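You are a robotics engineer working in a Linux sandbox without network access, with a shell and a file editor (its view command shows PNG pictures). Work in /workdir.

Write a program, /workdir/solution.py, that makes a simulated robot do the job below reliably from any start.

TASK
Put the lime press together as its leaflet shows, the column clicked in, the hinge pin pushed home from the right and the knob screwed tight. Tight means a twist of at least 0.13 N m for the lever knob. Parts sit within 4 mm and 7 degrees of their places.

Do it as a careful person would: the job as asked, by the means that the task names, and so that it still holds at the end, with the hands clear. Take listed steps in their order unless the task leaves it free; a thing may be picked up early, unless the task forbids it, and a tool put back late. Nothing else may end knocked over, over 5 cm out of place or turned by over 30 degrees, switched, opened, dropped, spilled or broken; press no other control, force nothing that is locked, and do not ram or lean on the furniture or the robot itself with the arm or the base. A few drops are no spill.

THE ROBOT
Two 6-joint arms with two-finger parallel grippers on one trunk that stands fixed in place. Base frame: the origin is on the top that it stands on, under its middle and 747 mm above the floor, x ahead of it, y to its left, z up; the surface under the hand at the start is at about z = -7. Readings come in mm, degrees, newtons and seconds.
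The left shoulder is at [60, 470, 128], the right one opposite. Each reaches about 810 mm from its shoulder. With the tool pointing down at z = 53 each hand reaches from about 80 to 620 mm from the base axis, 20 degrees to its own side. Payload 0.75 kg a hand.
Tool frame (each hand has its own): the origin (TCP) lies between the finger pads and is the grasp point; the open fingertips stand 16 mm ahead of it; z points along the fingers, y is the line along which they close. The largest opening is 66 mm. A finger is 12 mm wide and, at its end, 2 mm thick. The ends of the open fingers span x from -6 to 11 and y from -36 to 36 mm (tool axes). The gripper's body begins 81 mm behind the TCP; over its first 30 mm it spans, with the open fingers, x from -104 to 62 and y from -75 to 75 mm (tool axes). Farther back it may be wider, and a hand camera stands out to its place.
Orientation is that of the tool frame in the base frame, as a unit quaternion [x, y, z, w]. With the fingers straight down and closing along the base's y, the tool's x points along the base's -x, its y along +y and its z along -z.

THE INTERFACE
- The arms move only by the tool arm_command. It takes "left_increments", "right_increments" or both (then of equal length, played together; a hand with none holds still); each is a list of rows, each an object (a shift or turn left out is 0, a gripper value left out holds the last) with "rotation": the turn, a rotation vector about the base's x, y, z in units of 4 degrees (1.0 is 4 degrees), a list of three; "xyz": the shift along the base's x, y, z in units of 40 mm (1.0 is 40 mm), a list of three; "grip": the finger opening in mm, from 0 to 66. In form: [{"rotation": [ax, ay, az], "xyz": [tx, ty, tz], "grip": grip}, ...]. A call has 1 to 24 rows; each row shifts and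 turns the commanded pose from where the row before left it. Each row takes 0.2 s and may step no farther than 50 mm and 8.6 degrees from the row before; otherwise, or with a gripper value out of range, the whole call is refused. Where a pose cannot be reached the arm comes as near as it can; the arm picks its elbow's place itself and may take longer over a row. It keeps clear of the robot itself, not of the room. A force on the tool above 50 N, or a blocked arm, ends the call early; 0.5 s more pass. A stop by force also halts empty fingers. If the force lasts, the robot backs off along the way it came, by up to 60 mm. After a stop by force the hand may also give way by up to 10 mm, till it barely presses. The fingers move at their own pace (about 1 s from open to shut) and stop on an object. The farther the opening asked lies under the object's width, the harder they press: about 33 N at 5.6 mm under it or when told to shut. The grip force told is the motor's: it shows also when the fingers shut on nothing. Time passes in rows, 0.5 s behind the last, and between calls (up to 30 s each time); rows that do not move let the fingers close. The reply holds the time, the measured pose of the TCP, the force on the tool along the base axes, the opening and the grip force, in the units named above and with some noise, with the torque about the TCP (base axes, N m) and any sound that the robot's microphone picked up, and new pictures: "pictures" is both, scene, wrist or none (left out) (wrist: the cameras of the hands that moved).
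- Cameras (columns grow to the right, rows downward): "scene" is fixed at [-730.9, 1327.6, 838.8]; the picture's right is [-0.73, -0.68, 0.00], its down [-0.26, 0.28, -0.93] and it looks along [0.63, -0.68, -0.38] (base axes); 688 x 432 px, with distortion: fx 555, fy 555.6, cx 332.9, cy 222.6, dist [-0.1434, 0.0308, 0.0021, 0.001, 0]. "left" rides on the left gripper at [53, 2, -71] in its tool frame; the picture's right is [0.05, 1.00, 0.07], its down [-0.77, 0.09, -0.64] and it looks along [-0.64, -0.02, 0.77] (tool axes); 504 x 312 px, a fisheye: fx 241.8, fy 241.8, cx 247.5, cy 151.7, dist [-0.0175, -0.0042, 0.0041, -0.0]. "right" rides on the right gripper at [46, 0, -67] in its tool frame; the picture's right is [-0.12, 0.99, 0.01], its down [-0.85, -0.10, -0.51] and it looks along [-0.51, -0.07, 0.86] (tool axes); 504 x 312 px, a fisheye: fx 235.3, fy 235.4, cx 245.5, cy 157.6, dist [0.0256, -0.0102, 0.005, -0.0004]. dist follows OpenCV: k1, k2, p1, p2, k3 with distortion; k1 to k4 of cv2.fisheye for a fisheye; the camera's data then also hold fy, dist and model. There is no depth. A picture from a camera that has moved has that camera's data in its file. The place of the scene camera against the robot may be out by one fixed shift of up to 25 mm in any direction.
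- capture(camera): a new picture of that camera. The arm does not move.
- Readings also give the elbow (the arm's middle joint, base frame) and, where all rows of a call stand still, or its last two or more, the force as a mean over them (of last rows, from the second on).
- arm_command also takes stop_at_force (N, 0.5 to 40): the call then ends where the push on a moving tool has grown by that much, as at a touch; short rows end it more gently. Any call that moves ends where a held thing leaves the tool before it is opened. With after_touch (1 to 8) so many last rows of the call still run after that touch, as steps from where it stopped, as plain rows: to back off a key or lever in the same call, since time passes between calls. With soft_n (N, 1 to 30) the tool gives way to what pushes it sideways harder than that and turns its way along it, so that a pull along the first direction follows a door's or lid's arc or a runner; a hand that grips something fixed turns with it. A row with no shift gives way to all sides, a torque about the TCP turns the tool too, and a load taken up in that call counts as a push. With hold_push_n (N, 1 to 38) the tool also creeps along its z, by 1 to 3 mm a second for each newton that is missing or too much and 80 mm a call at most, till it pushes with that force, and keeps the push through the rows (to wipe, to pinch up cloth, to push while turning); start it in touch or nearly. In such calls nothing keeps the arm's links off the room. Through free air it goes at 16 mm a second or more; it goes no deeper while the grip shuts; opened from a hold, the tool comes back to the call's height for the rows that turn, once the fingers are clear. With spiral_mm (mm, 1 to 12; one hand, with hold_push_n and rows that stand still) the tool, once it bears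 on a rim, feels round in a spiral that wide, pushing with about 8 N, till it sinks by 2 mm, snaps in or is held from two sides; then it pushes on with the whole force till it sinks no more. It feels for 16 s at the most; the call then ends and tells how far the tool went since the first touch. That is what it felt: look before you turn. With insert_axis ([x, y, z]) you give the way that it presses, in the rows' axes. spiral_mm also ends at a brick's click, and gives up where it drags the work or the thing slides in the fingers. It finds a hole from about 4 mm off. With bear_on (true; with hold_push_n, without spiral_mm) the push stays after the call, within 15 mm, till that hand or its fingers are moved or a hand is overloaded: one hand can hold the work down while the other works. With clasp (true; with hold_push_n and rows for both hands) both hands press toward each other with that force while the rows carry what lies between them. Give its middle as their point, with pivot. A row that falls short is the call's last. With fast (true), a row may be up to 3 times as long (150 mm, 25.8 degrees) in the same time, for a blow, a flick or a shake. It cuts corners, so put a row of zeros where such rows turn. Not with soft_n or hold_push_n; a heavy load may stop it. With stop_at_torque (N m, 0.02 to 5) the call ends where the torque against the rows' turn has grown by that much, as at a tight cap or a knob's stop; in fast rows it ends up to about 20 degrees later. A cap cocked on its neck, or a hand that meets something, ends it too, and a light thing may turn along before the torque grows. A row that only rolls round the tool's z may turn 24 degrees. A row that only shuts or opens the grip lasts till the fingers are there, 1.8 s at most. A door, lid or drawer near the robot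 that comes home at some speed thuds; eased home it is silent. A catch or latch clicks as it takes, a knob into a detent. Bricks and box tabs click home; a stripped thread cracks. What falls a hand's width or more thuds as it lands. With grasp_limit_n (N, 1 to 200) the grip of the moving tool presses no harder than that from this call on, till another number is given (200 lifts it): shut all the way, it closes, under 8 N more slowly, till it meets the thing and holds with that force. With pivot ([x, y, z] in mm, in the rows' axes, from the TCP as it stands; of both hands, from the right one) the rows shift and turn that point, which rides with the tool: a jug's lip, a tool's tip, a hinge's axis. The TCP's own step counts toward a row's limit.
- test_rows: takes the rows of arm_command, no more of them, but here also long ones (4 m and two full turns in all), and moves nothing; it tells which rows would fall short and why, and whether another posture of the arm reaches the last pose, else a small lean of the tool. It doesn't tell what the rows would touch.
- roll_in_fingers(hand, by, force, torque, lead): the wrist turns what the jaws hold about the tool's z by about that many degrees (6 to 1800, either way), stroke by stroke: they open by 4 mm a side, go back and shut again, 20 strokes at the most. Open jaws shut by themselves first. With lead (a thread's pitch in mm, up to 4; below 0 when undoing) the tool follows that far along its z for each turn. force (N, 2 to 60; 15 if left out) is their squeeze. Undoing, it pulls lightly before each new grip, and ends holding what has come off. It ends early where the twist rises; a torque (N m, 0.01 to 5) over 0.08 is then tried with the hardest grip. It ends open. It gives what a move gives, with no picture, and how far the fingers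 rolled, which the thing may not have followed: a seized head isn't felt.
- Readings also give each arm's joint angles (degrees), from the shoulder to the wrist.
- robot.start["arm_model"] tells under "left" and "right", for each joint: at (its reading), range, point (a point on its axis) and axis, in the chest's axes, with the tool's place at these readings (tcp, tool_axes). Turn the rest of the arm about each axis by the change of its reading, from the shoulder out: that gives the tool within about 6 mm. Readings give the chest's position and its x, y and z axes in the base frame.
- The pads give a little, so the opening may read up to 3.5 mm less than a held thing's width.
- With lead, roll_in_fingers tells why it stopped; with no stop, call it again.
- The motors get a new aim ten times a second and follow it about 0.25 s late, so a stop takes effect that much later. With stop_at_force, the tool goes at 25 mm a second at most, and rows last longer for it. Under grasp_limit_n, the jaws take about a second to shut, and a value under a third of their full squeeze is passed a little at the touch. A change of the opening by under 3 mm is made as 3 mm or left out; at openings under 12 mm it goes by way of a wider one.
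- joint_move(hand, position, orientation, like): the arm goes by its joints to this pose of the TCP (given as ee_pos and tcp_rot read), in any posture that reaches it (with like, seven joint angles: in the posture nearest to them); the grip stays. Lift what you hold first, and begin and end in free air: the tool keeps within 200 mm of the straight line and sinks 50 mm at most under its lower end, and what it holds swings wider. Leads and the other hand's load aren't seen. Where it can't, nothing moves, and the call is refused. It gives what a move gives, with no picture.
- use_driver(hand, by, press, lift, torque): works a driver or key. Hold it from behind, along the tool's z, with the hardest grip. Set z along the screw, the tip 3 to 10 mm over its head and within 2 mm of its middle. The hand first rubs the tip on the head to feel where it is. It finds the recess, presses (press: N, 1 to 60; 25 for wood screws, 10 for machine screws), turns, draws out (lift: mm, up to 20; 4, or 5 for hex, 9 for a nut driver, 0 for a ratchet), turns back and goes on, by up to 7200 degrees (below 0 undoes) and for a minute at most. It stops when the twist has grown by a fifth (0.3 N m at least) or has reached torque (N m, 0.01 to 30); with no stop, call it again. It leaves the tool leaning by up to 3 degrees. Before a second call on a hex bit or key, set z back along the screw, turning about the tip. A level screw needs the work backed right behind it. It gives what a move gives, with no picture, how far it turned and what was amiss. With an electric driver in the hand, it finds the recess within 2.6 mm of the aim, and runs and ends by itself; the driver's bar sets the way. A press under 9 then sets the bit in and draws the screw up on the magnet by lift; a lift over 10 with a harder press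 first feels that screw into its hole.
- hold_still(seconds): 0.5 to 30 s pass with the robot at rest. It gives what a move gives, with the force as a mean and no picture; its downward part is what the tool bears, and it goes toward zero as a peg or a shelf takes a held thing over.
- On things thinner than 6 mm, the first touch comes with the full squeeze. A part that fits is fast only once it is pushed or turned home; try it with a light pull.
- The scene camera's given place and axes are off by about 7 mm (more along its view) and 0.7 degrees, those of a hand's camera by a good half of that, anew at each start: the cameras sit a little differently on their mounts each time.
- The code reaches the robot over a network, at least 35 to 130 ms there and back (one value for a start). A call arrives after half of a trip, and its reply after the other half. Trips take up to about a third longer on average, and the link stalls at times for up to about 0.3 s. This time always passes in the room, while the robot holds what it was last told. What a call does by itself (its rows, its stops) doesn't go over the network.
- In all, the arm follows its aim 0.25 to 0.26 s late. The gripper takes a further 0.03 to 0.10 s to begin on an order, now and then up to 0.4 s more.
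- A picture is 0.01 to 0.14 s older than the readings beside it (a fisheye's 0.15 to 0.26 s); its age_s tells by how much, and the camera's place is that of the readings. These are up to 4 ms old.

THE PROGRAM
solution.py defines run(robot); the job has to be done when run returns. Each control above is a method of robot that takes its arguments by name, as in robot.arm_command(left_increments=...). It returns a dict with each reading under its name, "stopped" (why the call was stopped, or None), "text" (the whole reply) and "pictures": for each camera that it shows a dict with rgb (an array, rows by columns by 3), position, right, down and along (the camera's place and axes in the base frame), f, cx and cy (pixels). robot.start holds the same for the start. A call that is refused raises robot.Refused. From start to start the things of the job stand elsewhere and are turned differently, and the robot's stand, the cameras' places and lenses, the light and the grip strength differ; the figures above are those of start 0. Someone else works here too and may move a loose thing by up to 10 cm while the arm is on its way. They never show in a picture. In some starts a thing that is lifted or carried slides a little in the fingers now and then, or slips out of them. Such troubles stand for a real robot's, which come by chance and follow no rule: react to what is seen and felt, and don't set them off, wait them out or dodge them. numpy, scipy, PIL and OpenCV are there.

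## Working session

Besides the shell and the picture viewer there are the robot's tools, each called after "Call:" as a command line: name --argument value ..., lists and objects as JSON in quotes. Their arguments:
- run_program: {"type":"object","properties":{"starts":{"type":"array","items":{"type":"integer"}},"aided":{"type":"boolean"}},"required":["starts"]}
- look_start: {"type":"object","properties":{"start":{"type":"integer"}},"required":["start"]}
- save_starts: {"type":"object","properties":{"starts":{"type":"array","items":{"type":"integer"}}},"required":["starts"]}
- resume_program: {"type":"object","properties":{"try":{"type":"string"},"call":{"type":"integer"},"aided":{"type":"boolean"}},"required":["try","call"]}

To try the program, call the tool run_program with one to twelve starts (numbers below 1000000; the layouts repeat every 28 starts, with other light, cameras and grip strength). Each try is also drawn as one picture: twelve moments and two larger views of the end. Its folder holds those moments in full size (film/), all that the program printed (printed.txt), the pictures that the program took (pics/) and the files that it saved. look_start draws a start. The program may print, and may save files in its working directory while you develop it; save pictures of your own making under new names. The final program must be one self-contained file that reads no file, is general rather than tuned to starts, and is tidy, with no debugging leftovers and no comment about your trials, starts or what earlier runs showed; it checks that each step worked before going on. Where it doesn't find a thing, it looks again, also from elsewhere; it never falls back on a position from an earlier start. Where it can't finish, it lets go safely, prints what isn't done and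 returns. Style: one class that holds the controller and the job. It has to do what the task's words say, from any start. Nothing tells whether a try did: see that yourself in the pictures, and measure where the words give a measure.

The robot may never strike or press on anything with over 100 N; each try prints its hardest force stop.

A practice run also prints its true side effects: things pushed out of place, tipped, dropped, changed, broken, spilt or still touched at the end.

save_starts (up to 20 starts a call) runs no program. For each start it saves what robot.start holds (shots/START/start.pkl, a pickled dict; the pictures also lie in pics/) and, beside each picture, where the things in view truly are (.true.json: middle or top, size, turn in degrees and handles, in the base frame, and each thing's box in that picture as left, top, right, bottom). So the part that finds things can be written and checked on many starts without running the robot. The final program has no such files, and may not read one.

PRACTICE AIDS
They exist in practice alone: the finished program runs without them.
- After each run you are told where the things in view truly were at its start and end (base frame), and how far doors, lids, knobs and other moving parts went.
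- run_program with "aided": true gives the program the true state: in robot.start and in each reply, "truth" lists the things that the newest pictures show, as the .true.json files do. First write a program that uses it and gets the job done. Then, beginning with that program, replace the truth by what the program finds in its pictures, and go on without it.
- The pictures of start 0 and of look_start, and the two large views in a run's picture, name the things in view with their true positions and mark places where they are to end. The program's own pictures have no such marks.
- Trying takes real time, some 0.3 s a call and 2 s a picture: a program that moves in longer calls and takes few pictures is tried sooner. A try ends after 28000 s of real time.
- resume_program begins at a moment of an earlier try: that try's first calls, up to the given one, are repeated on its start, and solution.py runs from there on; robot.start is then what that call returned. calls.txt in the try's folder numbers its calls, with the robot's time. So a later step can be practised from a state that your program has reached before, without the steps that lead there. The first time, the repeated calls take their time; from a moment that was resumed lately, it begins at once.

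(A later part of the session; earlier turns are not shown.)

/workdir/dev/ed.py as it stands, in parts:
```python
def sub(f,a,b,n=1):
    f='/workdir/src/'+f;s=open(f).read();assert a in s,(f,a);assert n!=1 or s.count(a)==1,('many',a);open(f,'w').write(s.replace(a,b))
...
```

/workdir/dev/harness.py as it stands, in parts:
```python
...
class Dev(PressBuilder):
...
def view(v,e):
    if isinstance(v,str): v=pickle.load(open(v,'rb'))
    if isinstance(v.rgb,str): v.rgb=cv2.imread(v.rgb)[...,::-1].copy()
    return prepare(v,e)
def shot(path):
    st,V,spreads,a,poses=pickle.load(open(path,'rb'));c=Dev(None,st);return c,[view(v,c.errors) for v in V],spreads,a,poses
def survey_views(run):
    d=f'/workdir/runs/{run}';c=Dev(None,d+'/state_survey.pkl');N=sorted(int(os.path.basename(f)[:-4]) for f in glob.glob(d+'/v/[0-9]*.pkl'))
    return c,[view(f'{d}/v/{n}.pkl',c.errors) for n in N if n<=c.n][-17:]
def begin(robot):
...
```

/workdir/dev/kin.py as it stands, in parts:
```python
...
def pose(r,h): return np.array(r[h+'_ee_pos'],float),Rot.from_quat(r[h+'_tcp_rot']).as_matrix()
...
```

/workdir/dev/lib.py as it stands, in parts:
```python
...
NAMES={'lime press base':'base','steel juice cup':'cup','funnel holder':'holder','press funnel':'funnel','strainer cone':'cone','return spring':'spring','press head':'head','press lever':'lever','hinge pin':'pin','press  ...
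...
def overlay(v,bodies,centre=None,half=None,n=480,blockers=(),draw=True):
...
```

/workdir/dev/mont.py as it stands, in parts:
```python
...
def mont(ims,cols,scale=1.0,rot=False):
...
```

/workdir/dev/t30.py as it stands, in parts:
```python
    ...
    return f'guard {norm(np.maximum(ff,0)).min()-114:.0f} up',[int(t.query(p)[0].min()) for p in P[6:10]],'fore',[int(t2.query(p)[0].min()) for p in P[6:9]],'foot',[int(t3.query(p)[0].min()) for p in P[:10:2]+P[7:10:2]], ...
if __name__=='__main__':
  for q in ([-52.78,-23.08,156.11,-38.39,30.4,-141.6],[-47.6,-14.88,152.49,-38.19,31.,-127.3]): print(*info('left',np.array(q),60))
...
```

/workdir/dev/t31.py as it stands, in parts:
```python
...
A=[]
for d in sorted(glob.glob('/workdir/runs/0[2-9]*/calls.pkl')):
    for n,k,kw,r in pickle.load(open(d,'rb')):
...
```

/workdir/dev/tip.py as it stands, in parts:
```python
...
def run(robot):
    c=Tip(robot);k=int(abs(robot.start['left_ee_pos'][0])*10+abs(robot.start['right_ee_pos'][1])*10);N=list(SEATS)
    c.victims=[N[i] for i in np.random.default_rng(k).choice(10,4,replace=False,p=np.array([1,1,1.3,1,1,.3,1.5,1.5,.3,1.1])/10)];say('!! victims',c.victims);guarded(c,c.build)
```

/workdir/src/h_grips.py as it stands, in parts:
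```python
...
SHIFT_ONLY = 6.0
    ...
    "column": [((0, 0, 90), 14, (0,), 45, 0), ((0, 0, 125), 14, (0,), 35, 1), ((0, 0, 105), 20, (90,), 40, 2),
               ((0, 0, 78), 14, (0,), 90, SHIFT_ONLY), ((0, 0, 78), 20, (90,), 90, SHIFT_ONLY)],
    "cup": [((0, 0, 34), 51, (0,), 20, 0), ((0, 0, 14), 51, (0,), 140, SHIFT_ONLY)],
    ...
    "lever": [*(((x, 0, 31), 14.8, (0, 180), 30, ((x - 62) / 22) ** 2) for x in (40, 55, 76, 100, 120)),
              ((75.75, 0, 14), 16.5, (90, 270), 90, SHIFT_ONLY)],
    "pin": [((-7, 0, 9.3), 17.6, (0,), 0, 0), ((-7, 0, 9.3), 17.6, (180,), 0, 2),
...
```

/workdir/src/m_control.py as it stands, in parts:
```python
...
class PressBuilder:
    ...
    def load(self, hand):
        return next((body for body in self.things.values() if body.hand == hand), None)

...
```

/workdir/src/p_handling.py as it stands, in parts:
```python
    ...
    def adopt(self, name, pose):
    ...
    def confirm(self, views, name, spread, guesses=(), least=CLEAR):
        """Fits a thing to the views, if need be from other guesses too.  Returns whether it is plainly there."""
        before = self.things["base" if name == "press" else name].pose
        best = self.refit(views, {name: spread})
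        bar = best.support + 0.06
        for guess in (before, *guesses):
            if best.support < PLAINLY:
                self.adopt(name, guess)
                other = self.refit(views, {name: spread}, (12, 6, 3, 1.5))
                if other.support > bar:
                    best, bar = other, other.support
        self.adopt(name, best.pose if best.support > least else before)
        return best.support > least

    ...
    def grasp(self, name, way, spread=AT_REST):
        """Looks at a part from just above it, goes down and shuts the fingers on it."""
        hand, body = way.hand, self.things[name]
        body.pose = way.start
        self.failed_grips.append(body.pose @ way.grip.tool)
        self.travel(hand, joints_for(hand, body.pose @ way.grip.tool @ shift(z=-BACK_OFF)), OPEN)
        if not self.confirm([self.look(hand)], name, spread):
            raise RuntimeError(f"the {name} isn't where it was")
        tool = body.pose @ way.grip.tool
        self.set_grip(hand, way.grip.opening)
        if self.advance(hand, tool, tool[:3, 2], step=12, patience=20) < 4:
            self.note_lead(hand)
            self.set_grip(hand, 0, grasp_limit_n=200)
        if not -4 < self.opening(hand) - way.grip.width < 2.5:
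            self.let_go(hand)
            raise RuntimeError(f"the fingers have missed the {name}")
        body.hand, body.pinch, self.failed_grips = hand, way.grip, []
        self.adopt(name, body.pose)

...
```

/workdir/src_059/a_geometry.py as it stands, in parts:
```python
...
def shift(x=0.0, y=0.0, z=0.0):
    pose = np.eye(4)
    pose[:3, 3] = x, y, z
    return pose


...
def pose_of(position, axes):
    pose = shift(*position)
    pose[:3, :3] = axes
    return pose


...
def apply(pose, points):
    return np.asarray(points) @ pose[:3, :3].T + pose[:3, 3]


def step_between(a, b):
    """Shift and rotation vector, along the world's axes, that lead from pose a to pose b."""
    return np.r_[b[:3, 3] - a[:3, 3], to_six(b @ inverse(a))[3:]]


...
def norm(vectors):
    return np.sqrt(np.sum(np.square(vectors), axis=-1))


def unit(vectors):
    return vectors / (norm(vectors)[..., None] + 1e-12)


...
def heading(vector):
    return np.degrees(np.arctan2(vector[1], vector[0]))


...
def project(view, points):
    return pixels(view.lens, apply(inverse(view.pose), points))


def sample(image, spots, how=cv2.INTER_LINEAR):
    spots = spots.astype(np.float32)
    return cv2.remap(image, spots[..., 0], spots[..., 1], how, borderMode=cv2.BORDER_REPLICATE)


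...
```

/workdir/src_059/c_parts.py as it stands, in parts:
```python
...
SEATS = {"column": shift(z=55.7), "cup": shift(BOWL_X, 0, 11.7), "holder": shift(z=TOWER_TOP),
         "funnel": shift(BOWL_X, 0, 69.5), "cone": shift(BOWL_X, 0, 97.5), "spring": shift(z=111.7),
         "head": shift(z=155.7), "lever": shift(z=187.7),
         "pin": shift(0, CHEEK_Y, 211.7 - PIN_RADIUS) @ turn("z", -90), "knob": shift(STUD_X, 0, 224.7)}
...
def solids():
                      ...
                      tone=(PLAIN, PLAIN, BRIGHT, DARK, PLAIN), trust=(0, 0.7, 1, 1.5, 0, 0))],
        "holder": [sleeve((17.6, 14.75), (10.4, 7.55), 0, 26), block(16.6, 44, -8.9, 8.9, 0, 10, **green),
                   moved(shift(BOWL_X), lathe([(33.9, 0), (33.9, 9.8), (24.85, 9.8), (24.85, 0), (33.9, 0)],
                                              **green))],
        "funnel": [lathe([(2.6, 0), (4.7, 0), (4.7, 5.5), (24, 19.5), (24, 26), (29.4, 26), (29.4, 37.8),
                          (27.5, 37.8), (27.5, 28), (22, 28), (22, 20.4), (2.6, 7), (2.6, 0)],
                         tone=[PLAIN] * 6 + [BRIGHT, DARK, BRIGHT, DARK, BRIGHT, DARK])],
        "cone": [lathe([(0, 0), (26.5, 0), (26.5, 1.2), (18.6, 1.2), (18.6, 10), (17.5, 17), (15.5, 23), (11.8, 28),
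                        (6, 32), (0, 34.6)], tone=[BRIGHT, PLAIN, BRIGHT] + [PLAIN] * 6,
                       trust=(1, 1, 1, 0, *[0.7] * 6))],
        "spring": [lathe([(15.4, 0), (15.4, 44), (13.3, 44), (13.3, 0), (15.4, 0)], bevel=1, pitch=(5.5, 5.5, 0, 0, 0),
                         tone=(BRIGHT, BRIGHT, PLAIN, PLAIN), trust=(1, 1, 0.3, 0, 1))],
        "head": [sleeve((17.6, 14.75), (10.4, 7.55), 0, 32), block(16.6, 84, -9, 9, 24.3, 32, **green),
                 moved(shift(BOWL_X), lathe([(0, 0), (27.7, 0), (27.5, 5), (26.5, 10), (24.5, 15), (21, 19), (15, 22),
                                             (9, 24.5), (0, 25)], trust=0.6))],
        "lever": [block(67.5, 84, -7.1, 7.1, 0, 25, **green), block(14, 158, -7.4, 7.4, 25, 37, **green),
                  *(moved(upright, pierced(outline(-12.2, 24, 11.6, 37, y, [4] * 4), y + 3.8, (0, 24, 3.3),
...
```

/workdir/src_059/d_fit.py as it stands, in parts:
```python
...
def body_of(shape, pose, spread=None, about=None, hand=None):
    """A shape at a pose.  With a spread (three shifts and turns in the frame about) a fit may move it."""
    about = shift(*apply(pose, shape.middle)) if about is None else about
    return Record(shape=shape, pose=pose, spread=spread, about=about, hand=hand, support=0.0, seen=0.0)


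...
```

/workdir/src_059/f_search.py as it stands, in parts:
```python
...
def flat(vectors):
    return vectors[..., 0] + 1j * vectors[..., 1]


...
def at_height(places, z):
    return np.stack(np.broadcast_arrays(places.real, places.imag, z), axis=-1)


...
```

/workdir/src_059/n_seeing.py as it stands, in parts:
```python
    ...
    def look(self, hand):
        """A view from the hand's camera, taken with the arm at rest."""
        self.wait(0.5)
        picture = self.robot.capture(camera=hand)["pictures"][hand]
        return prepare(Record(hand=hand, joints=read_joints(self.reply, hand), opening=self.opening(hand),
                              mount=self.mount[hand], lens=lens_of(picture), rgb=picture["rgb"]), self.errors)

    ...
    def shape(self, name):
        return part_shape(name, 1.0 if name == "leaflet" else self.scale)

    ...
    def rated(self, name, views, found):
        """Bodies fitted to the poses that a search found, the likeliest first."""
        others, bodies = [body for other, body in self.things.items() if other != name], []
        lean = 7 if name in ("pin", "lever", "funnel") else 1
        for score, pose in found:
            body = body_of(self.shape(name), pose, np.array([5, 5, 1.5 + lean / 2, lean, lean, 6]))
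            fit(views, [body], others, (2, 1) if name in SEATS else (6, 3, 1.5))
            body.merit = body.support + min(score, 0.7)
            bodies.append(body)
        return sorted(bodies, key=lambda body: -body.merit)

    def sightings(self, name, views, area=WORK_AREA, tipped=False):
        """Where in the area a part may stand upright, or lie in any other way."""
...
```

View /tmp/b.png

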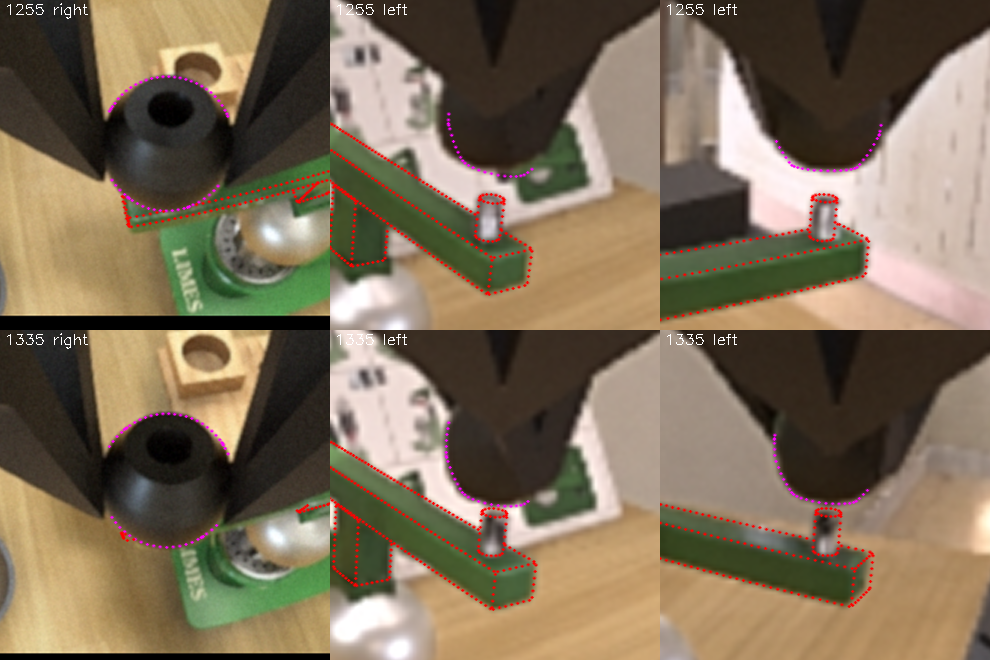

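View /tmp/a.png

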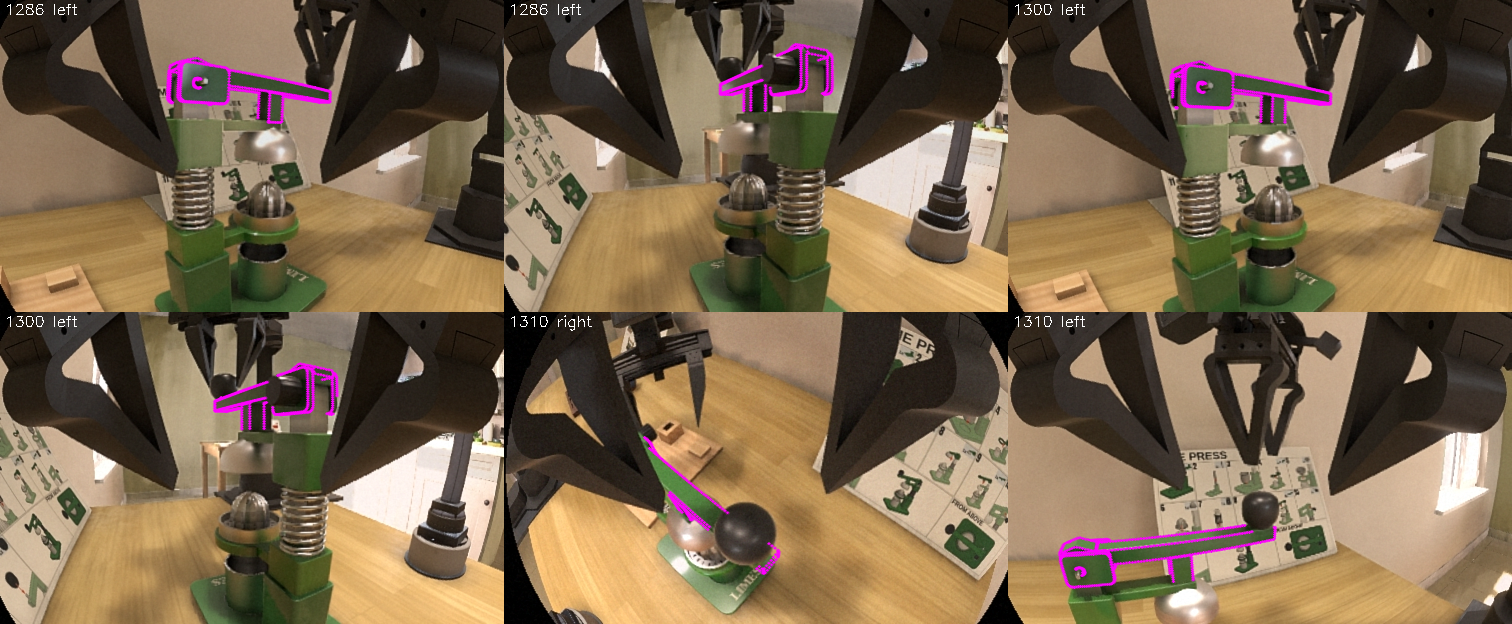

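```bash
cd /workdir/dev && ./lg 060_start50 738 875 | cut -c1-70; ./lg 060_start52 634 800| cut -c1-70; ./lg 060_start44 537 740| cut -c1-70; cat > crop.py <<'E'
"""crop.py RUN a b name half : crops round the true place of a thing in the views of calls a..b"""
from harness import *
def crops(run,a,b,name,half,most=6):
    d=f'/workdir/runs/{run}';c=Dev(None,d+'/state_survey.pkl');ims=[];P=None
    for n,k,kw,r in pickle.load(open(d+'/calls.pkl','rb')):
        if k=='capture' and a<=n<=b:
            for t in r.get('truth') or []:
                if NAMES.get(t['name'])==name and len(ims)<most:
                    v=view(f'{d}/v/{n}.pkl',c.errors);im=overlay(v,[],np.array(t['centre']),half,200);cv2.putText(im,f'{run[-2:]}:{n}',(2,12),0,.45,(255,255,255));ims.append(im)
    return ims+[np.zeros((200,200,3),np.uint8)]*(most-len(ims))
if __name__=='__main__':
    A=sys.argv[1:];ims=[]
    while A: ims+=crops(A[0],int(A[1]),int(A[2]),A[3],float(A[4]));A=A[5:]
    cv2.imwrite('/tmp/a.png',mont(ims,6))
E
python crop.py 060_start50 750 800 cone 50 060_start52 646 700 cone 50 060_start53 632 700 cone 50 060_start49 200 260 column 120
```

```text
738 !! TIPPED cone 60 [-.6 .7 .2]
738 !! Trying again, as test.
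748 m2 press s0.58/776 [-.1 .1 -.6 .2 0 .3]
873 !! Trying again, as the cone is nowhere to be seen.
634 !! TIPPED cone 60 [-.6 .7 .3]
634 !! Trying again, as test.
644 m1 press s0.60/879 [0 -.1 -.5 -.1 -.1 .2]
721 m2NO cone s0.32/130 [1.1 .6 1.8 .4 -.2 .1]
728 m2NO cone s0.31/95 [2.9 5.5 -.4 .5 .4 -.3]
788 m2NO cone s0.33/96 [2.5 6.5 .1 0 .2 .1]
795 m2NO cone s0.34/146 [-1.1 3.5 3.4 -.4 -1.3 .2]
795 !! Trying again, as the cone is nowhere to be seen.
537 !! TIPPED cone 50 [-.6 .7 .3]
537 !! Trying again, as test.
548 m1 press s0.62/931 [.5 1.1 -.6 -.2 0 -.7]
673 !! Trying again, as the cone is nowhere to be seen.
683 m1 press s0.63/942 [-.1 .2 -.5 -.1 0 -.1]
707 m2 cone s0.50/160 [.6 -.1 .2 .7 0 .7]
707 # grasp cone right c6.3 [-8 0 -5 0 40 0]
711 m1 cone s0.73/86 [-.2 1.9 -.9 -1.1 .1 .5]
717 adv .7 n5 [.6 .4 -.5] r0.1 F [0 -1 2]
718 grip 47.9 31.0
721 m1 cone s0.62/84 [0 .2 1.9 -.1 -9.3 .1]
724 m7 cone s0.53/83 [1.1 .6 -.9 -.1 -1.9 -.1]
724 # grasp cone left c2.0 [0 0 20 0 165 0]
728 m2 cone s0.57/75 [.8 -2.7 -.9 -5.3 .9 -4.2]
734 adv 1.0 n5 [-.9 -.7 -.6] r0.3 F [-4 5 1]
735 grip 33.9 31.6
```

View /tmp/a.png

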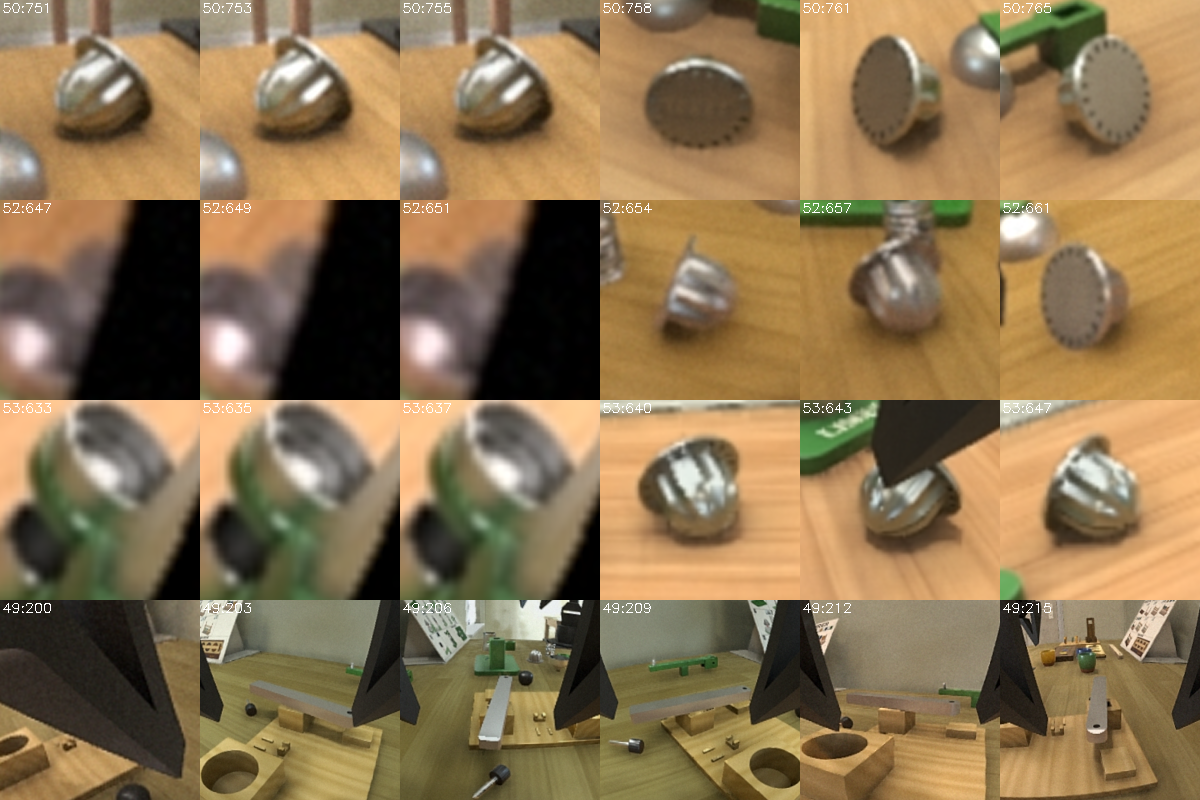

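```bash
cd /workdir/dev && sed -n '/^def search/,/^def /p' ../src/f_search.py; sed -n '/^def edge_map\|^def strength\|^def blanked\|^def tone_share/,/^$/p' ../src/f_search.py; cat > t33.py <<'E'
from harness import *
def case(run,a,name):
    d=f'/workdir/runs/{run}';c=Dev(None,f'{d}/state_stock_{a}.pkl');V=[];P=None
    for n,k,kw,r in pickle.load(open(d+'/calls.pkl','rb')):
        if k=='capture' and n>a and len(V)<8:
            V.append(n)
            for t in r.get('truth') or []:
                if NAMES.get(t['name'])==name: P=np.array(t['centre'])
    return c,[view(f'{d}/v/{n}.pkl',c.errors) for n in V[2:]],P
if __name__=='__main__':
  for run,a,name in [('060_start50',738,'cone'),('060_start52',634,'cone'),('060_start53',620,'cone'),('060_start44',537,'cone')]:
    c,V,P=case(run,a,name);t=time.time()
    for R in (250,25):
        F=c.sightings(name,V,flat(P)+R*np.array([-1-1j,1+1j]),True)
        print(run,R,[f'{b.support:.2f}/{b.merit:.2f} d{norm(apply(b.pose,b.shape.middle)-P):.0f} t{np.degrees(np.arccos(b.pose[2,2])):.0f} y{heading(b.pose[:2,2]):.0f}' for b in F[:3]],round(time.time()-t))
E
python t33.py
```

```text
def search(views, shape, rest, tone, places, levels, yaws, step, count=40):
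    """The poses in which the resting shape best matches the views, with their scores.

    Each of the places, which lie a step apart, is tried at its level and with each of the yaws.
    """
    points, wanted = templates_of(shape, rest, tone, count)
    offsets, heights, floor = flat(points), points[..., 2], levels.min()
    turns = np.tile(np.exp(1j * np.radians(yaws)), len(places)).astype(np.complex64)
    places, levels = np.repeat(places, len(yaws)).astype(np.complex64), np.repeat(levels, len(yaws)).astype(np.float32)
    border = (np.abs(offsets).max() + min(1.5 * heights.max(), 300) + 10) * (1 + 1j)
    corner = complex(places.real.min(), places.imag.min()) - border
    area = lattice(corner, complex(places.real.max(), places.imag.max()) + border, CHART_STEP)
    total, shown = np.zeros(len(places)), np.full(len(places), 0.1 * len(views))
    for view in views:
        field, clear = chart_of(view, area, floor, tone, 0.4 * step)
        foot, height = complex(flat(view.pose[:3, 3])), float(view.pose[2, 3])
        reach = cv2.dilate(clear, np.ones((int(shape.radius / CHART_STEP),) * 2))
        cell = (places - corner) / CHART_STEP
        rise = np.degrees(np.arctan2(height - levels, np.abs(foot - places)))
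        near = np.flatnonzero((reach[cell.imag.astype(int), cell.real.astype(int)] > 0) & (rise > 25))
        for some in np.array_split(near, 1 + len(near) // 4000) if len(near) else ():
            side = np.round(np.angle((foot - places[some]) / turns[some], deg=True) / 15).astype(int) % 24
            kind = 4 * side + np.clip(np.round((rise[some] - 35) / 15), 0, 3).astype(int)
            stretch = float(height - floor) / np.maximum(height - levels[some, None] - heights[kind], 20)
            spots = (places[some, None] - foot + turns[some, None] * offsets[kind]) * stretch + complex(foot - corner)
            spots = (spots / CHART_STEP).view(np.float32).reshape(len(some), count, 2)
            match = np.einsum("ijk,ijk->ki", cv2.remap(field, spots, None, cv2.INTER_LINEAR).view(np.complex64),
                              wanted[kind])
            weight = np.sin(np.radians(rise[some])) ** 2 / count
            total[some] += weight * (match[0] / turns[some] ** 2 + match[1] / turns[some]).real
            shown[some] += weight * cv2.remap(clear, spots, None, cv2.INTER_NEAREST).sum(axis=1)
    score, found = total / shown, []
    while len(found) < 4 and score.max() > 0.6 * (found[0][0] if found else 0):
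        best = score.argmax()
        pose = shift(*at_height(places[best], levels[best])) @ turn("z", np.angle(turns[best], deg=True)) @ rest
        found.append((score[best], pose))
        score[(np.abs(places - places[best]) < 25) & ((turns / turns[best]).real > 0)] = 0
    return found
def tone_share(views, points, tone):
    """In what share of the views each point shows green, black or any vivid colour."""
    hits, count = np.zeros(len(points)), np.full(len(points), 0.3)
    for view in views:
        if tone == GREEN:
            mask = (view.image[..., 3] > 7) & (view.image[..., 1] > 1.08 * view.image[..., 2])
        elif tone == BLACK:
            red = view.image[..., 0]
            mask = (red < 0.6 * np.median(red[view.clear > 0])) | (red < 0.6 * cv2.blur(red, (61, 61)))
            mask &= view.image[..., 3] < 12
        else:
            hue = np.log((view.image[..., 0:3:2] + 20) / (view.image[..., 1:2] + 20))
            wood = np.median(hue[view.clear > 0], axis=0)
            mask = norm(hue - np.clip(hue @ wood / (wood @ wood), 0, 1.3)[..., None] * wood) > 0.2
        spots = np.clip(project(view, points).round().astype(int), 0, np.subtract(mask.shape[::-1], 1))
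        shown = view.clear[spots[:, 1], spots[:, 0]]
        hits += shown * cv2.dilate(mask.astype(np.uint8), np.ones((5, 5)))[spots[:, 1], spots[:, 0]]
        count += shown
    return hits / count

def blanked(views, bodies):
    """The views without what these bodies cover in them."""
    copies = [Record(**{**vars(view), "clear": view.clear.copy()}) for view in views]
    for view, body in itertools.product(copies, bodies):
        points = apply(inverse(view.pose) @ body.pose, body.shape.cloud)
        spots = pixels(view.lens, points[unit(points)[:, 2] > 0.3]).round().astype(np.int32)
        if len(spots):
            cv2.fillConvexPoly(view.clear, cv2.convexHull(spots), 0)
            cv2.polylines(view.clear, [cv2.convexHull(spots)], True, 0, 7)
    return copies

060_start50 250 ['0.47/0.83 d7 t116 y27', '0.32/0.78 d209 t116 y-125', '0.30/0.74 d186 t115 y31'] 1
060_start50 25 ['0.39/0.76 d8 t116 y33', '0.34/0.57 d12 t116 y-137'] 1
060_start52 250 ['0.38/0.71 d243 t117 y135', '0.37/0.67 d4 t116 y-86', '0.24/0.56 d84 t117 y-87'] 1
060_start52 25 ['0.37/0.66 d4 t116 y-86', '0.34/0.59 d24 t116 y37', '0.29/0.56 d11 t116 y89'] 1
060_start53 250 ['0.41/0.94 d165 t117 y-13', '0.40/0.90 d199 t117 y18', '0.33/0.75 d217 t117 y22'] 1
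060_start53 25 ['0.36/0.67 d7 t117 y-144', '0.32/0.60 d12 t116 y119', '0.23/0.52 d25 t117 y-63'] 1
060_start44 250 ['0.29/0.53 d253 t117 y170', '0.25/0.47 d202 t117 y-148', '0.19/0.41 d104 t116 y52'] 1
060_start44 25 ['0.47/0.65 d4 t115 y89', '0.23/0.35 d11 t116 y-74'] 1
```

```bash
cd /workdir/dev && cat > t34.py <<'E'
from t33 import *
ims=[]
for run,a,name in [('060_start50',738,'cone'),('060_start52',634,'cone'),('060_start53',620,'cone'),('060_start44',537,'cone')]:
    c,V,P=case(run,a,name)
    b=c.sightings(name,V,flat(P)+25*np.array([-1-1j,1+1j]),True)[0];O=[x for k,x in c.things.items() if k!=name]
    for i in range(2):
        b=body_of(b.shape,b.pose,np.array([5,5,4,9,9,12.]));W=fit(V,[b],O,(4,2,1))
        print(run,f'{b.support:.2f} d',(apply(b.pose,b.shape.middle)-P).round(),f't{np.degrees(np.arccos(b.pose[2,2])):.0f} y{heading(b.pose[:2,2]):.0f} low {apply(b.pose,b.shape.cloud)[:,2].min()-c.table:.1f}')
    ims+=[overlay(v,[b],P,45,220) for v in W[3:]]
cv2.imwrite('/tmp/a.png',mont(ims,6))
E
python t34.py
```

```text
060_start50 0.48 d [6. 3. 0.] t116 y28 low 1.4
060_start50 0.46 d [7. 4. 2.] t113 y28 low 1.7
060_start52 0.49 d [ 4. -3.  1.] t109 y-76 low 0.6
060_start52 0.50 d [ 4. -3.  1.] t109 y-75 low 0.7
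060_start53 0.53 d [-4. -2. -1.] t118 y-150 low 0.6
060_start53 0.52 d [-4. -2. -1.] t119 y-151 low 0.5
060_start44 0.50 d [-2.  3.  0.] t114 y89 low -0.5
060_start44 0.50 d [-2.  3.  0.] t114 y89 low -0.3
```

View /tmp/a.png

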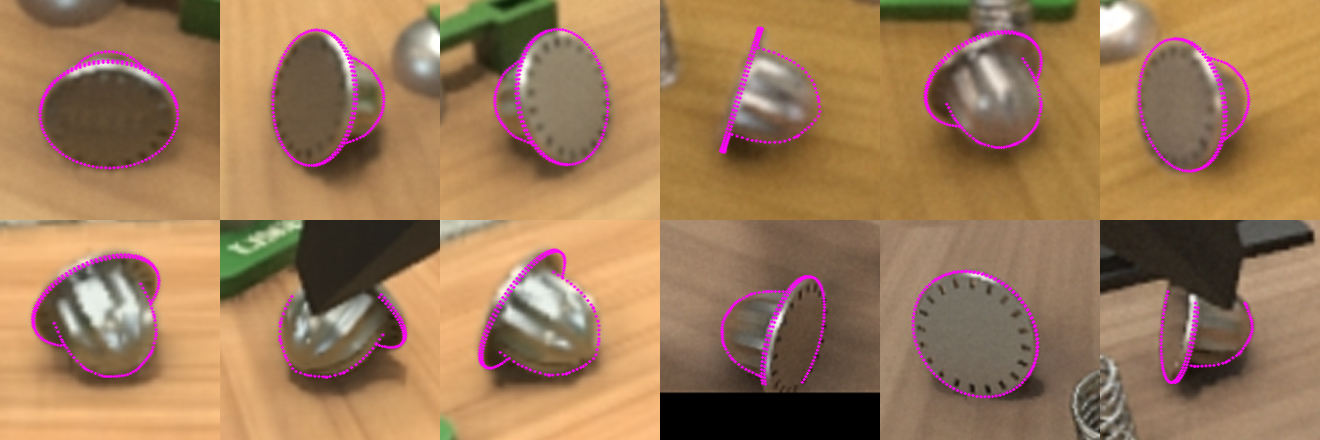

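```bash
cd /workdir/dev && sed -n 115,139p ../src/b_solids.py; sed -n 18,80p ../src/d_fit.py
```

```text
    return ((u >= 0) & (v >= 0) & (w >= 0) & (u + v + w > 1.002)).any(axis=1)


def contours(shape, eye):
    """The outlines and creases that show from the eye: points, normals, weights and the tones inside them."""
    marks = shape.marks
    facing = dot(marks["normals"], (eye - marks["point"])[:, None]) > 0
    fold = dot(marks["normals"][:, 0], marks["normals"][:, 1])
    keep = np.flatnonzero((facing[:, 0] != facing[:, 1]) | ((fold < 0.75) & facing[:, 0]))
    lifted = marks["point"][keep] + 0.25 * unit(marks["normals"][keep].sum(axis=1))
    keep = keep[~hidden(shape.faces, eye, lifted)]
    marks, facing, fold = marks[keep], facing[keep], fold[keep, None]
    sight, out = unit(eye - marks["point"]), unit(marks["normals"].sum(axis=1))
    rim = facing[:, :1] != facing[:, 1:]
    across = np.cross(marks["along"], sight)
    normal = unit(np.where(fold < 0.75, across, out - sight * dot(out, sight)[:, None]))
    normal *= np.where(rim & (dot(normal, out)[:, None] < 0), -1, 1)
    rounding = np.where(rim, normal, out) - out / np.sqrt(np.maximum(0.5 + fold / 2, 0.1))
    weight = marks["length"] * np.abs(dot(across, normal)) * marks["trust"] * np.where(rim[:, 0], 1.0, 0.5)
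    front = np.where(facing[:, :1], marks["tones"][:, 0], marks["tones"][:, 1])
    back = marks["tones"].sum(axis=1) - front
    tone = np.where((back == DARK).all(axis=1)[:, None], -back, np.where(rim, front, front - back))
    tone = np.where((front == DARK).all(axis=1)[:, None], np.where(rim, front, front - back), tone)
    return marks["point"] + marks["bevel"][:, None] * rounding, normal, weight, unit(tone), keep



def visible_edges(view, body, bodies):
    """The body's edge points that show in a view, with their pixels and normals there."""
    eye = view.pose[:3, 3]
    local, normal, weight, tone, keep = contours(body.shape, apply(inverse(body.pose), eye))
    world = apply(body.pose, local)
    spots = project(view, world)
    shown = sample(view.clear, spots[None], cv2.INTER_NEAREST)[0] > 0 if len(spots) else np.zeros(0, bool)
    for other in bodies:
        if other is not body:
            middle = apply(other.pose, other.shape.middle) - eye
            near = np.flatnonzero(shown & (norm(np.cross(unit(world - eye), middle)) < other.shape.radius))
            if len(near):
                back = inverse(other.pose)
                lifted = world[near] + 1.5 * unit(eye - world[near])
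                shown[near] = ~hidden(other.shape.faces, apply(back, eye), apply(back, lifted))
    across = project(view, apply(body.pose, local + 0.1 * normal)) - spots
    coil = project(view, apply(body.pose, local + body.shape.marks["pitch"][keep, None] * UP)) - spots
    coil *= ((norm(coil) > 4) & tone.any(axis=1))[:, None]
    zoom = view.lens.focal[0] / norm(world[shown] - eye)
    return Record(view=view, body=body, local=local[shown], spots=spots[shown], across=unit(across[shown]),
                  weight=np.minimum(weight[shown] * zoom / 4, 1.5), tone=tone[shown], slop=SHAPE_SLOP * zoom,
                  coil=coil[shown], keep=keep[shown])


def find_steps(edges, reach):
    """Adds the steps in colour that cross each edge point's normal: their offsets and how plain they are."""
    offsets = np.arange(-reach - 1, reach + 1.1, 0.5)
    across, aside = edges.across[:, None], (edges.across @ [[0, 1], [-1, 0]])[:, None]
    line = edges.spots[:, None] + offsets[:, None] * across
    rows = [sample(edges.view.image, line + k * aside, cv2.INTER_CUBIC) for k in (-1.5, 0, 1.5)]
    if edges.coil.any():
        # The outline of a coil is where the picture turns from even to ribbed.
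        turns = [sample(edges.view.image, line + k * edges.coil[:, None]) for k in np.linspace(-2, 1, 22)]
        ribs = np.min([norm(np.ptp(turns[first:first + 8], axis=0)) for first in (0, 7, 14)], axis=0)
        ribs = 20 * np.log(ribs + 3 * edges.view.grain)[..., None] * edges.tone[:, None]
        rows = np.where(edges.coil.any(axis=1)[:, None, None], ribs, rows)
    mean = sum(rows) / 3
    step = mean[:, :-2] - mean[:, 2:]
    slope = norm(step)
    suits = 0.4 + 0.6 * np.clip(2 * dot(unit(step[:, 1:-1]), edges.tone[:, None]), -0.5, 1)
    suits[~edges.tone.any(axis=1)] = 1
    skew = norm(rows[2] - rows[0])[:, 2:-2] / 3
    before, peak, after = slope[:, :-2], slope[:, 1:-1], slope[:, 2:]
    plain = (peak > before) * (peak >= after) * peak ** 2 / (peak ** 2 + edges.view.grain ** 2)
    plain *= (peak ** 2 / (peak ** 2 + 2 * skew ** 2 + 1e-6)) ** 2
    plain *= suits ** 2 * peak / (ndimage.maximum_filter1d(suits * peak, 13, axis=1) + 1e-6)
    place = offsets[2:-2] + 0.25 * np.clip((after - before) / (2 * peak - before - after + 1e-6), -1, 1)
    best = np.argsort(-plain, axis=1)[:, :6]
    edges.place, edges.plain = (np.take_along_axis(x, best, axis=1) for x in (place, plain))


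def pull_of(edges, blur):
    """World points, their pixel gradients, how far the picture's steps pull them, and how surely."""
    world = apply(edges.body.pose, edges.local)
    spots = project(edges.view, world[None] + 0.1 * np.eye(4, 3)[:, None])
    slope = dot(spots[:3] - spots[3], edges.across).T / 0.1
    miss = edges.place - dot(spots[3] - edges.spots, edges.across)[:, None]
    share = edges.plain * np.exp(-0.5 * miss ** 2 / (blur ** 2 + edges.slop[:, None] ** 2))
    total = share.sum(axis=1)
    return world, slope, dot(share ** 2, miss) / (dot(share, share) + 1e-12), total / (total + 0.15)
```

```bash
cd /workdir/dev && cat > t35.py <<'E'
from harness import *
def hole(views,centre,scale):
    k=np.arange(900)+.5
    ways=at_height(np.sqrt(1-(k/450-1)**2)*np.exp(2.4j*k),k/450-1)
    u=unit(np.cross(ways,UP));ring=np.stack([u*np.cos(a)+np.cross(ways,u)*np.sin(a) for a in np.radians(range(0,360,30))],1)
    S=np.zeros(len(ways));W=np.zeros(len(ways))+.3
    for v in views:
        mouth=centre+14.75*scale*ways
        inner,outer=(sample(v.image,project(v,mouth[:,None]+scale*r*ring))[...,:3].mean(2) for r in (1.8,7))
        w=np.clip(dot(unit(v.pose[:3,3]-mouth),ways)*4-1.2,0,1)*sample(v.clear,project(v,mouth[:,None]+scale*7*ring),cv2.INTER_NEAREST).min(1)
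        S+=w*np.log((np.sort(outer)[:,1]+6)/(inner.mean(1)+6));W+=w
    S/=W;return S.max(),ways[S.argmax()]
if __name__=='__main__':
  for d in sorted(glob.glob('/workdir/runs/059*')+glob.glob('/workdir/runs/060*')):
    o=[]
    for l in open(d+'/log.txt'):
        w=l.split()
        if len(w)>2 and w[2]=='knob' and w[1][0]=='m' and w[1]!='m' and 'NO' not in w[1] and len(o)<9:
            f=f'{d}/v/m{int(w[0]):04d}'
            while list(pickle.load(open(f+'.pkl','rb'))[2])[0]!='knob': f+='b'
            c,V,sp,a,P=shot(f+'.pkl')
            for v,p in zip(V,P[1:]): v.pose=p
            s,way=hole(V,apply(P[0],c.shape('knob').middle),c.scale);o.append(f'{s:.2f}'[1:] if s<.2 else f'{w[0]}:{s:.2f}z{way[2]:.1f}')
    print(d[-11:],*o)
E
python t35.py; python crop.py 060_start48 73 125 knob 25 060_start51 1172 1201 knob 25
```

```text
059_start28
059_start30 .10 .12 .06 .07 .06 .12
059_start31 .11 .17 .16 .14 .09 .01 .13 .13 .09
059_start33 .08 .14 .10 .07 .04
059_start34 .10 .06 .07 .08 .07
059_start35 .13 .12 .05 .08 .10
059_start36 .14 .15 .12 .12 .09 .11 .12 .09 .08
059_start38 .17 .07 .11 .09 .14
059_start41 .09 891:0.21z0.4 .09 .10 .10 .06 .15 .13 .12
059_start43 .11 .03 .12 .11 .14
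060_start44 .14 .15 .14 .12 .11
060_start45 .16 .11 .12 .09 .13 .12 .04 .09 .11
060_start46 .07 .06 .05 .11 .12 .07
060_start47 .12 .18 .14 .13
060_start48 .11 .13 .12 108:0.75z1.0 111:1.15z1.0 121:1.07z1.0 124:1.08z1.0 137:1.34z1.0 1224:1.12z1.0
060_start49
060_start50 .14 .12 .17 .13
060_start51 .07 .14 .17 1197:0.57z1.0 1200:1.39z1.0 1210:1.26z1.0 1213:0.96z1.0 1228:0.73z1.0 1249:0.84z1.0
060_start52
060_start53
```

View /tmp/a.png

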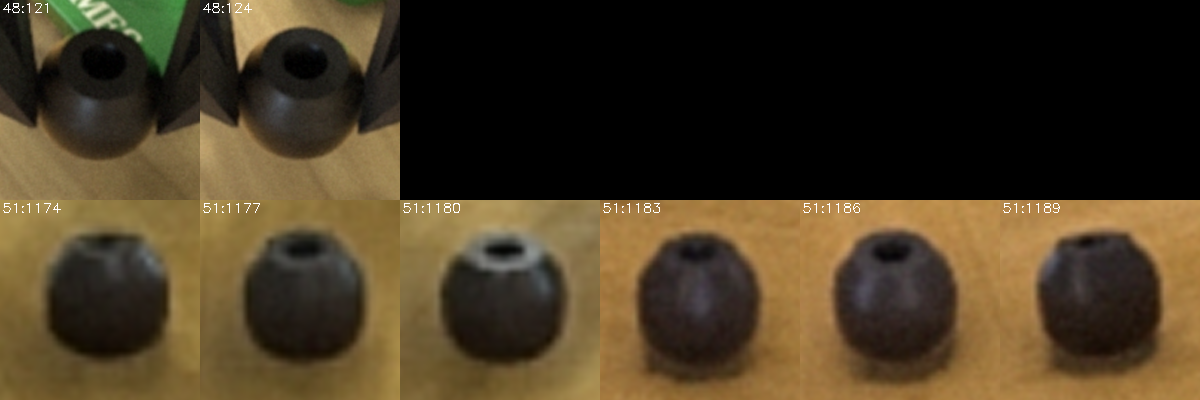

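```bash
cd /workdir/dev && grep -n "def under" -A8 ../src/*.py; PYTHONPATH=. python - <<'E'
from ed import *
open('/workdir/src/f_search.py','a').write('''

def turned_by_hole(views, knob):
    """The knob's pose.  Its outline is much the same either way up, but its hole shows as a darker spot."""
    centre, length = apply(knob.pose, knob.shape.middle), knob.shape.middle[2]
    rises = np.linspace(-0.999, 0.999, 900)
    ways = at_height(np.sqrt(1 - rises ** 2) * np.exp(2.4j * np.arange(900)), rises)
    across, mouths = unit(np.cross(ways, UP)), centre + length * ways
    ring = np.stack([across * np.cos(k / 2) + np.cross(ways, across) * np.sin(k / 2) for k in range(12)], axis=1)
    depth, shown = np.zeros(len(ways)), np.full(len(ways), 0.1)
    for view in views:
        inner, outer = (project(view, mouths[:, None] + share * length * ring) for share in (0.12, 0.47))
        sight = view.pose[:3, 3] - mouths
        weight = np.clip(4 * dot(unit(sight), ways) - 1.2, 0, 1) * (150 / norm(sight)) ** 3
        weight *= sample(view.clear, outer, cv2.INTER_NEAREST).min(axis=1)
        inner, outer = (np.sort(sample(view.image, spots)[..., :3].mean(axis=2)) + 6 for spots in (inner, outer))
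        depth, shown = depth + weight * np.log(outer[:, 1] / inner.mean(axis=1)), shown + weight
    down = -knob.pose[:3, 2]
    if (depth / shown).max() > 0.3:
        down = ways[np.argmax(depth / shown)]
    elif shown[np.argmax(ways @ down)] > 1:
        down = -UP
    swing = Rotation.align_vectors([down], [-knob.pose[:3, 2]])[0].as_matrix()
    return pose_of(centre, swing) @ shift(*-centre) @ knob.pose
''')
sub('c_parts.py','tone=[BRIGHT, PLAIN, BRIGHT] + [PLAIN] * 6','tone=[PLAIN, PLAIN, BRIGHT] + [PLAIN] * 6')
sub('h_grips.py','((0, 0, 78), 14, (0,), 90, SHIFT_ONLY), ((0, 0, 78), 20, (90,), 90, SHIFT_ONLY)','((-3, 0, 78), 14, (0,), 90, SHIFT_ONLY), ((0, -2, 78), 20, (90,), 90, SHIFT_ONLY)')
sub('h_grips.py','((75.75, 0, 14), 16.5, (90, 270), 90, SHIFT_ONLY)],','((75.75, -1.5, 14), 16.5, (90,), 90, SHIFT_ONLY), ((75.75, 1.5, 14), 16.5, (270,), 90, SHIFT_ONLY)],')
sub('n_seeing.py','''        lean = 7 if name in ("pin", "lever", "funnel") else 1
        for score, pose in found:
            body = body_of(self.shape(name), pose, np.array([5, 5, 1.5 + lean / 2, lean, lean, 6]))
            fit(views, [body], others, (2, 1) if name in SEATS else (6, 3, 1.5))
''','''        for score, pose in found:
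            tipped = pose[2, 2] < 0.98
            lean = 7 if tipped or name in ("pin", "lever", "funnel") else 1
            body = body_of(self.shape(name), pose, np.array([5, 5, 1.5 + lean / 2, lean, lean, 6 + 6 * tipped]))
            fit(views, [body], others, (4, 2, 1) if tipped else (2, 1) if name in SEATS else (6, 3, 1.5))
            if name == "knob":
                body.pose = turned_by_hole(views, body)
''')
sub('p_handling.py','''        self.adopt(name, best.pose if best.support > least else before)
''','''        if name == "knob" and not best.hand:
            best.pose = turned_by_hole(views, best)
        self.adopt(name, best.pose if best.support > least else before)
''')
sub('p_handling.py','''        if not self.confirm([self.look(hand)], name, spread):''','''        if not self.confirm([self.look(hand)], name, spread) or norm(step_between(way.start, body.pose)[3:]) > 30:''')
E
cat > t36.py <<'E'
from t33 import *
for d in sorted(glob.glob('/workdir/runs/060*'))[int(sys.argv[1])::2]:
    for l in open(d+'/log.txt'):
        w=l.split()
        if 'TIPPED' in l:
            name=w[3];c,V,P=case(d[14:],int(w[0]),name)
            if P is None: print(d[-2:],name,'no truth');continue
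            V=[v for i,v in enumerate(V) if not i or norm(v.pose[:3,3]-V[i-1].pose[:3,3])>5];t=time.time();m=flat(apply(c.things[name].pose,c.shape(name).core));A=m+250*np.array([-1-1j,1+1j])
            F=sorted([*c.sightings(name,V,A),*c.sightings(name,V,A,True)],key=lambda b:-b.merit)
            print(d[-2:],name,len(V),f'mv{abs(m-flat(P)):.0f}',*[f'{b.support:.2f}/{b.merit:.2f} d{norm(apply(b.pose,b.shape.middle)-P):.0f} t{np.degrees(np.arccos(b.pose[2,2])):.0f} |' for b in F[:4]],round(time.time()-t),flush=True)
E
(python t36.py 0 > /tmp/p1.txt 2>&1 & python t36.py 1 > /tmp/p2.txt 2>&1; wait); cat /tmp/p1.txt /tmp/p2.txt | sed 's/0\././g' | sort -k2
```

```text
../src/f_search.py:44:def under(body, places, margin):
../src/f_search.py-45-    """Which places lie under a body, or within the margin of that."""
../src/f_search.py-46-    rim = cv2.convexHull(apply(body.pose, body.shape.cloud)[:, :2].astype(np.float32))[:, 0] @ (1, 1j)
../src/f_search.py-47-    sides = np.roll(rim, -1) - rim
../src/f_search.py-48-    inside = np.abs(places - rim.mean()) < 2 * body.shape.radius + margin
../src/f_search.py-49-    inside[inside] = (((places[inside, None] - rim) / sides).imag * np.abs(sides)).min(axis=1, initial=999) > -margin
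../src/f_search.py-50-    return inside
../src/f_search.py-51-
../src/f_search.py-52-
50 column 5 mv114 .75/1.10 d7 t90 | .69/1.02 d5 t90 | .63/.91 d23 t91 | .63/.91 d6 t90 | 5
47 column 6 mv31 .49/.76 d145 t89 | .48/.73 d146 t91 | .39/.63 d150 t90 | .37/.61 d36 t93 | 7
44 column 6 mv47 .72/1.04 d1 t90 | .68/1.00 d3 t90 | .47/.73 d90 t92 | .44/.71 d89 t89 | 7
52 column 6 mv53 .42/.64 d224 t91 | .40/.60 d94 t90 | .39/.59 d97 t89 | .35/.57 d228 t91 | 7
49 column 6 mv6 .44/.68 d159 t90 | .43/.65 d161 t88 | .42/.63 d37 t88 | .41/.62 d43 t88 | 7
50 cone 4 mv20 .63/1.14 d6 t111 | .34/.85 d206 t0 | .46/.80 d213 t109 | .42/.73 d187 t102 | 1
52 cone 4 mv38 .57/.92 d5 t109 | .37/.63 d183 t0 | .34/.62 d12 t106 | .33/.61 d211 t120 | 1
53 cone 4 mv91 .48/.85 d20 t126 | .41/.71 d228 t117 | .37/.69 d182 t121 | .39/.69 d192 t110 | 1
44 cone 5 mv102 .56/.84 d3 t114 | .31/.54 d109 t1 | .27/.49 d212 t0 | .28/.49 d307 t111 | 1
51 cone 6 mv69 .62/.91 d2 t110 | .35/.56 d162 t106 | .32/.56 d137 t118 | .37/.54 d234 t1 | 1
52 cup 4 mv41 .58/1.12 d5 t1 | .55/1.02 d6 t177 | .37/.68 d8 t93 | .29/.63 d216 t1 | 1
48 cup no truth
50 funnel 5 mv56 .57/.93 d5 t47 | .29/.55 d222 t43 | .30/.52 d16 t174 | .33/.50 d258 t167 | 2
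46 funnel 6 mv154 .22/.51 d281 t49 | .29/.47 d274 t171 | .21/.47 d280 t45 | .30/.46 d6 t176 | 2
53 funnel 6 mv18 .59/.97 d5 t48 | .29/.55 d13 t169 | .26/.51 d121 t46 | .23/.49 d160 t43 | 2
45 funnel 6 mv58 .73/1.09 d2 t180 | .23/.46 d209 t38 | .20/.39 d18 t43 | .26/.39 d305 t3 | 2
46 head 4 mv60 .66/1.19 d5 t0 | .42/.78 d89 t0 | .42/.75 d89 t179 | .37/.67 d2 t179 | 2
45 head 4 mv64 .69/1.28 d7 t0 | .45/.83 d7 t177 | .37/.61 d94 t177 | .28/.56 d13 t133 | 2
48 head no truth
53 holder 4 mv58 .66/1.32 d4 t170 | .42/.93 d8 t2 | .27/.52 d236 t92 | .25/.49 d206 t86 | 3
50 holder 5 mv48 .69/1.38 d7 t0 | .46/.94 d16 t178 | .46/.93 d13 t0 | .45/.91 d8 t0 | 3
51 knob 6 mv34 .76/1.46 d2 t174 | .76/1.46 d1 t177 | .75/1.45 d1 t174 | .75/1.45 d2 t174 | 1
45 lever 4 mv29 .60/1.09 d4 t90 | .40/.69 d15 t94 | .30/.62 d5 t92 | .36/.61 d12 t173 | 3
51 lever 6 mv18 .59/.95 d1 t154 | .33/.67 d4 t157 | .31/.61 d15 t80 | .33/.61 d30 t161 | 6
44 lever 6 mv20 .53/.93 d2 t2 | .35/.65 d14 t1 | .24/.47 d21 t178 | .25/.44 d22 t70 | 4
46 lever 6 mv76 .61/1.05 d5 t92 | .40/.78 d10 t172 | .42/.77 d20 t91 | .38/.72 d3 t91 | 4
48 lever no truth
51 pin 4 mv71 .55/1.13 d3 t2 | .34/.71 d23 t3 | .32/.70 d30 t5 | .33/.70 d24 t86 | 1
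44 spring 4 mv74 .32/.60 d206 t95 | .27/.60 d110 t94 | .30/.59 d104 t93 | .25/.54 d150 t77 | 1
46 spring 4 mv76 .66/.97 d4 t87 | .65/.95 d4 t93 | .26/.59 d59 t83 | .30/.54 d89 t0 | 1
```

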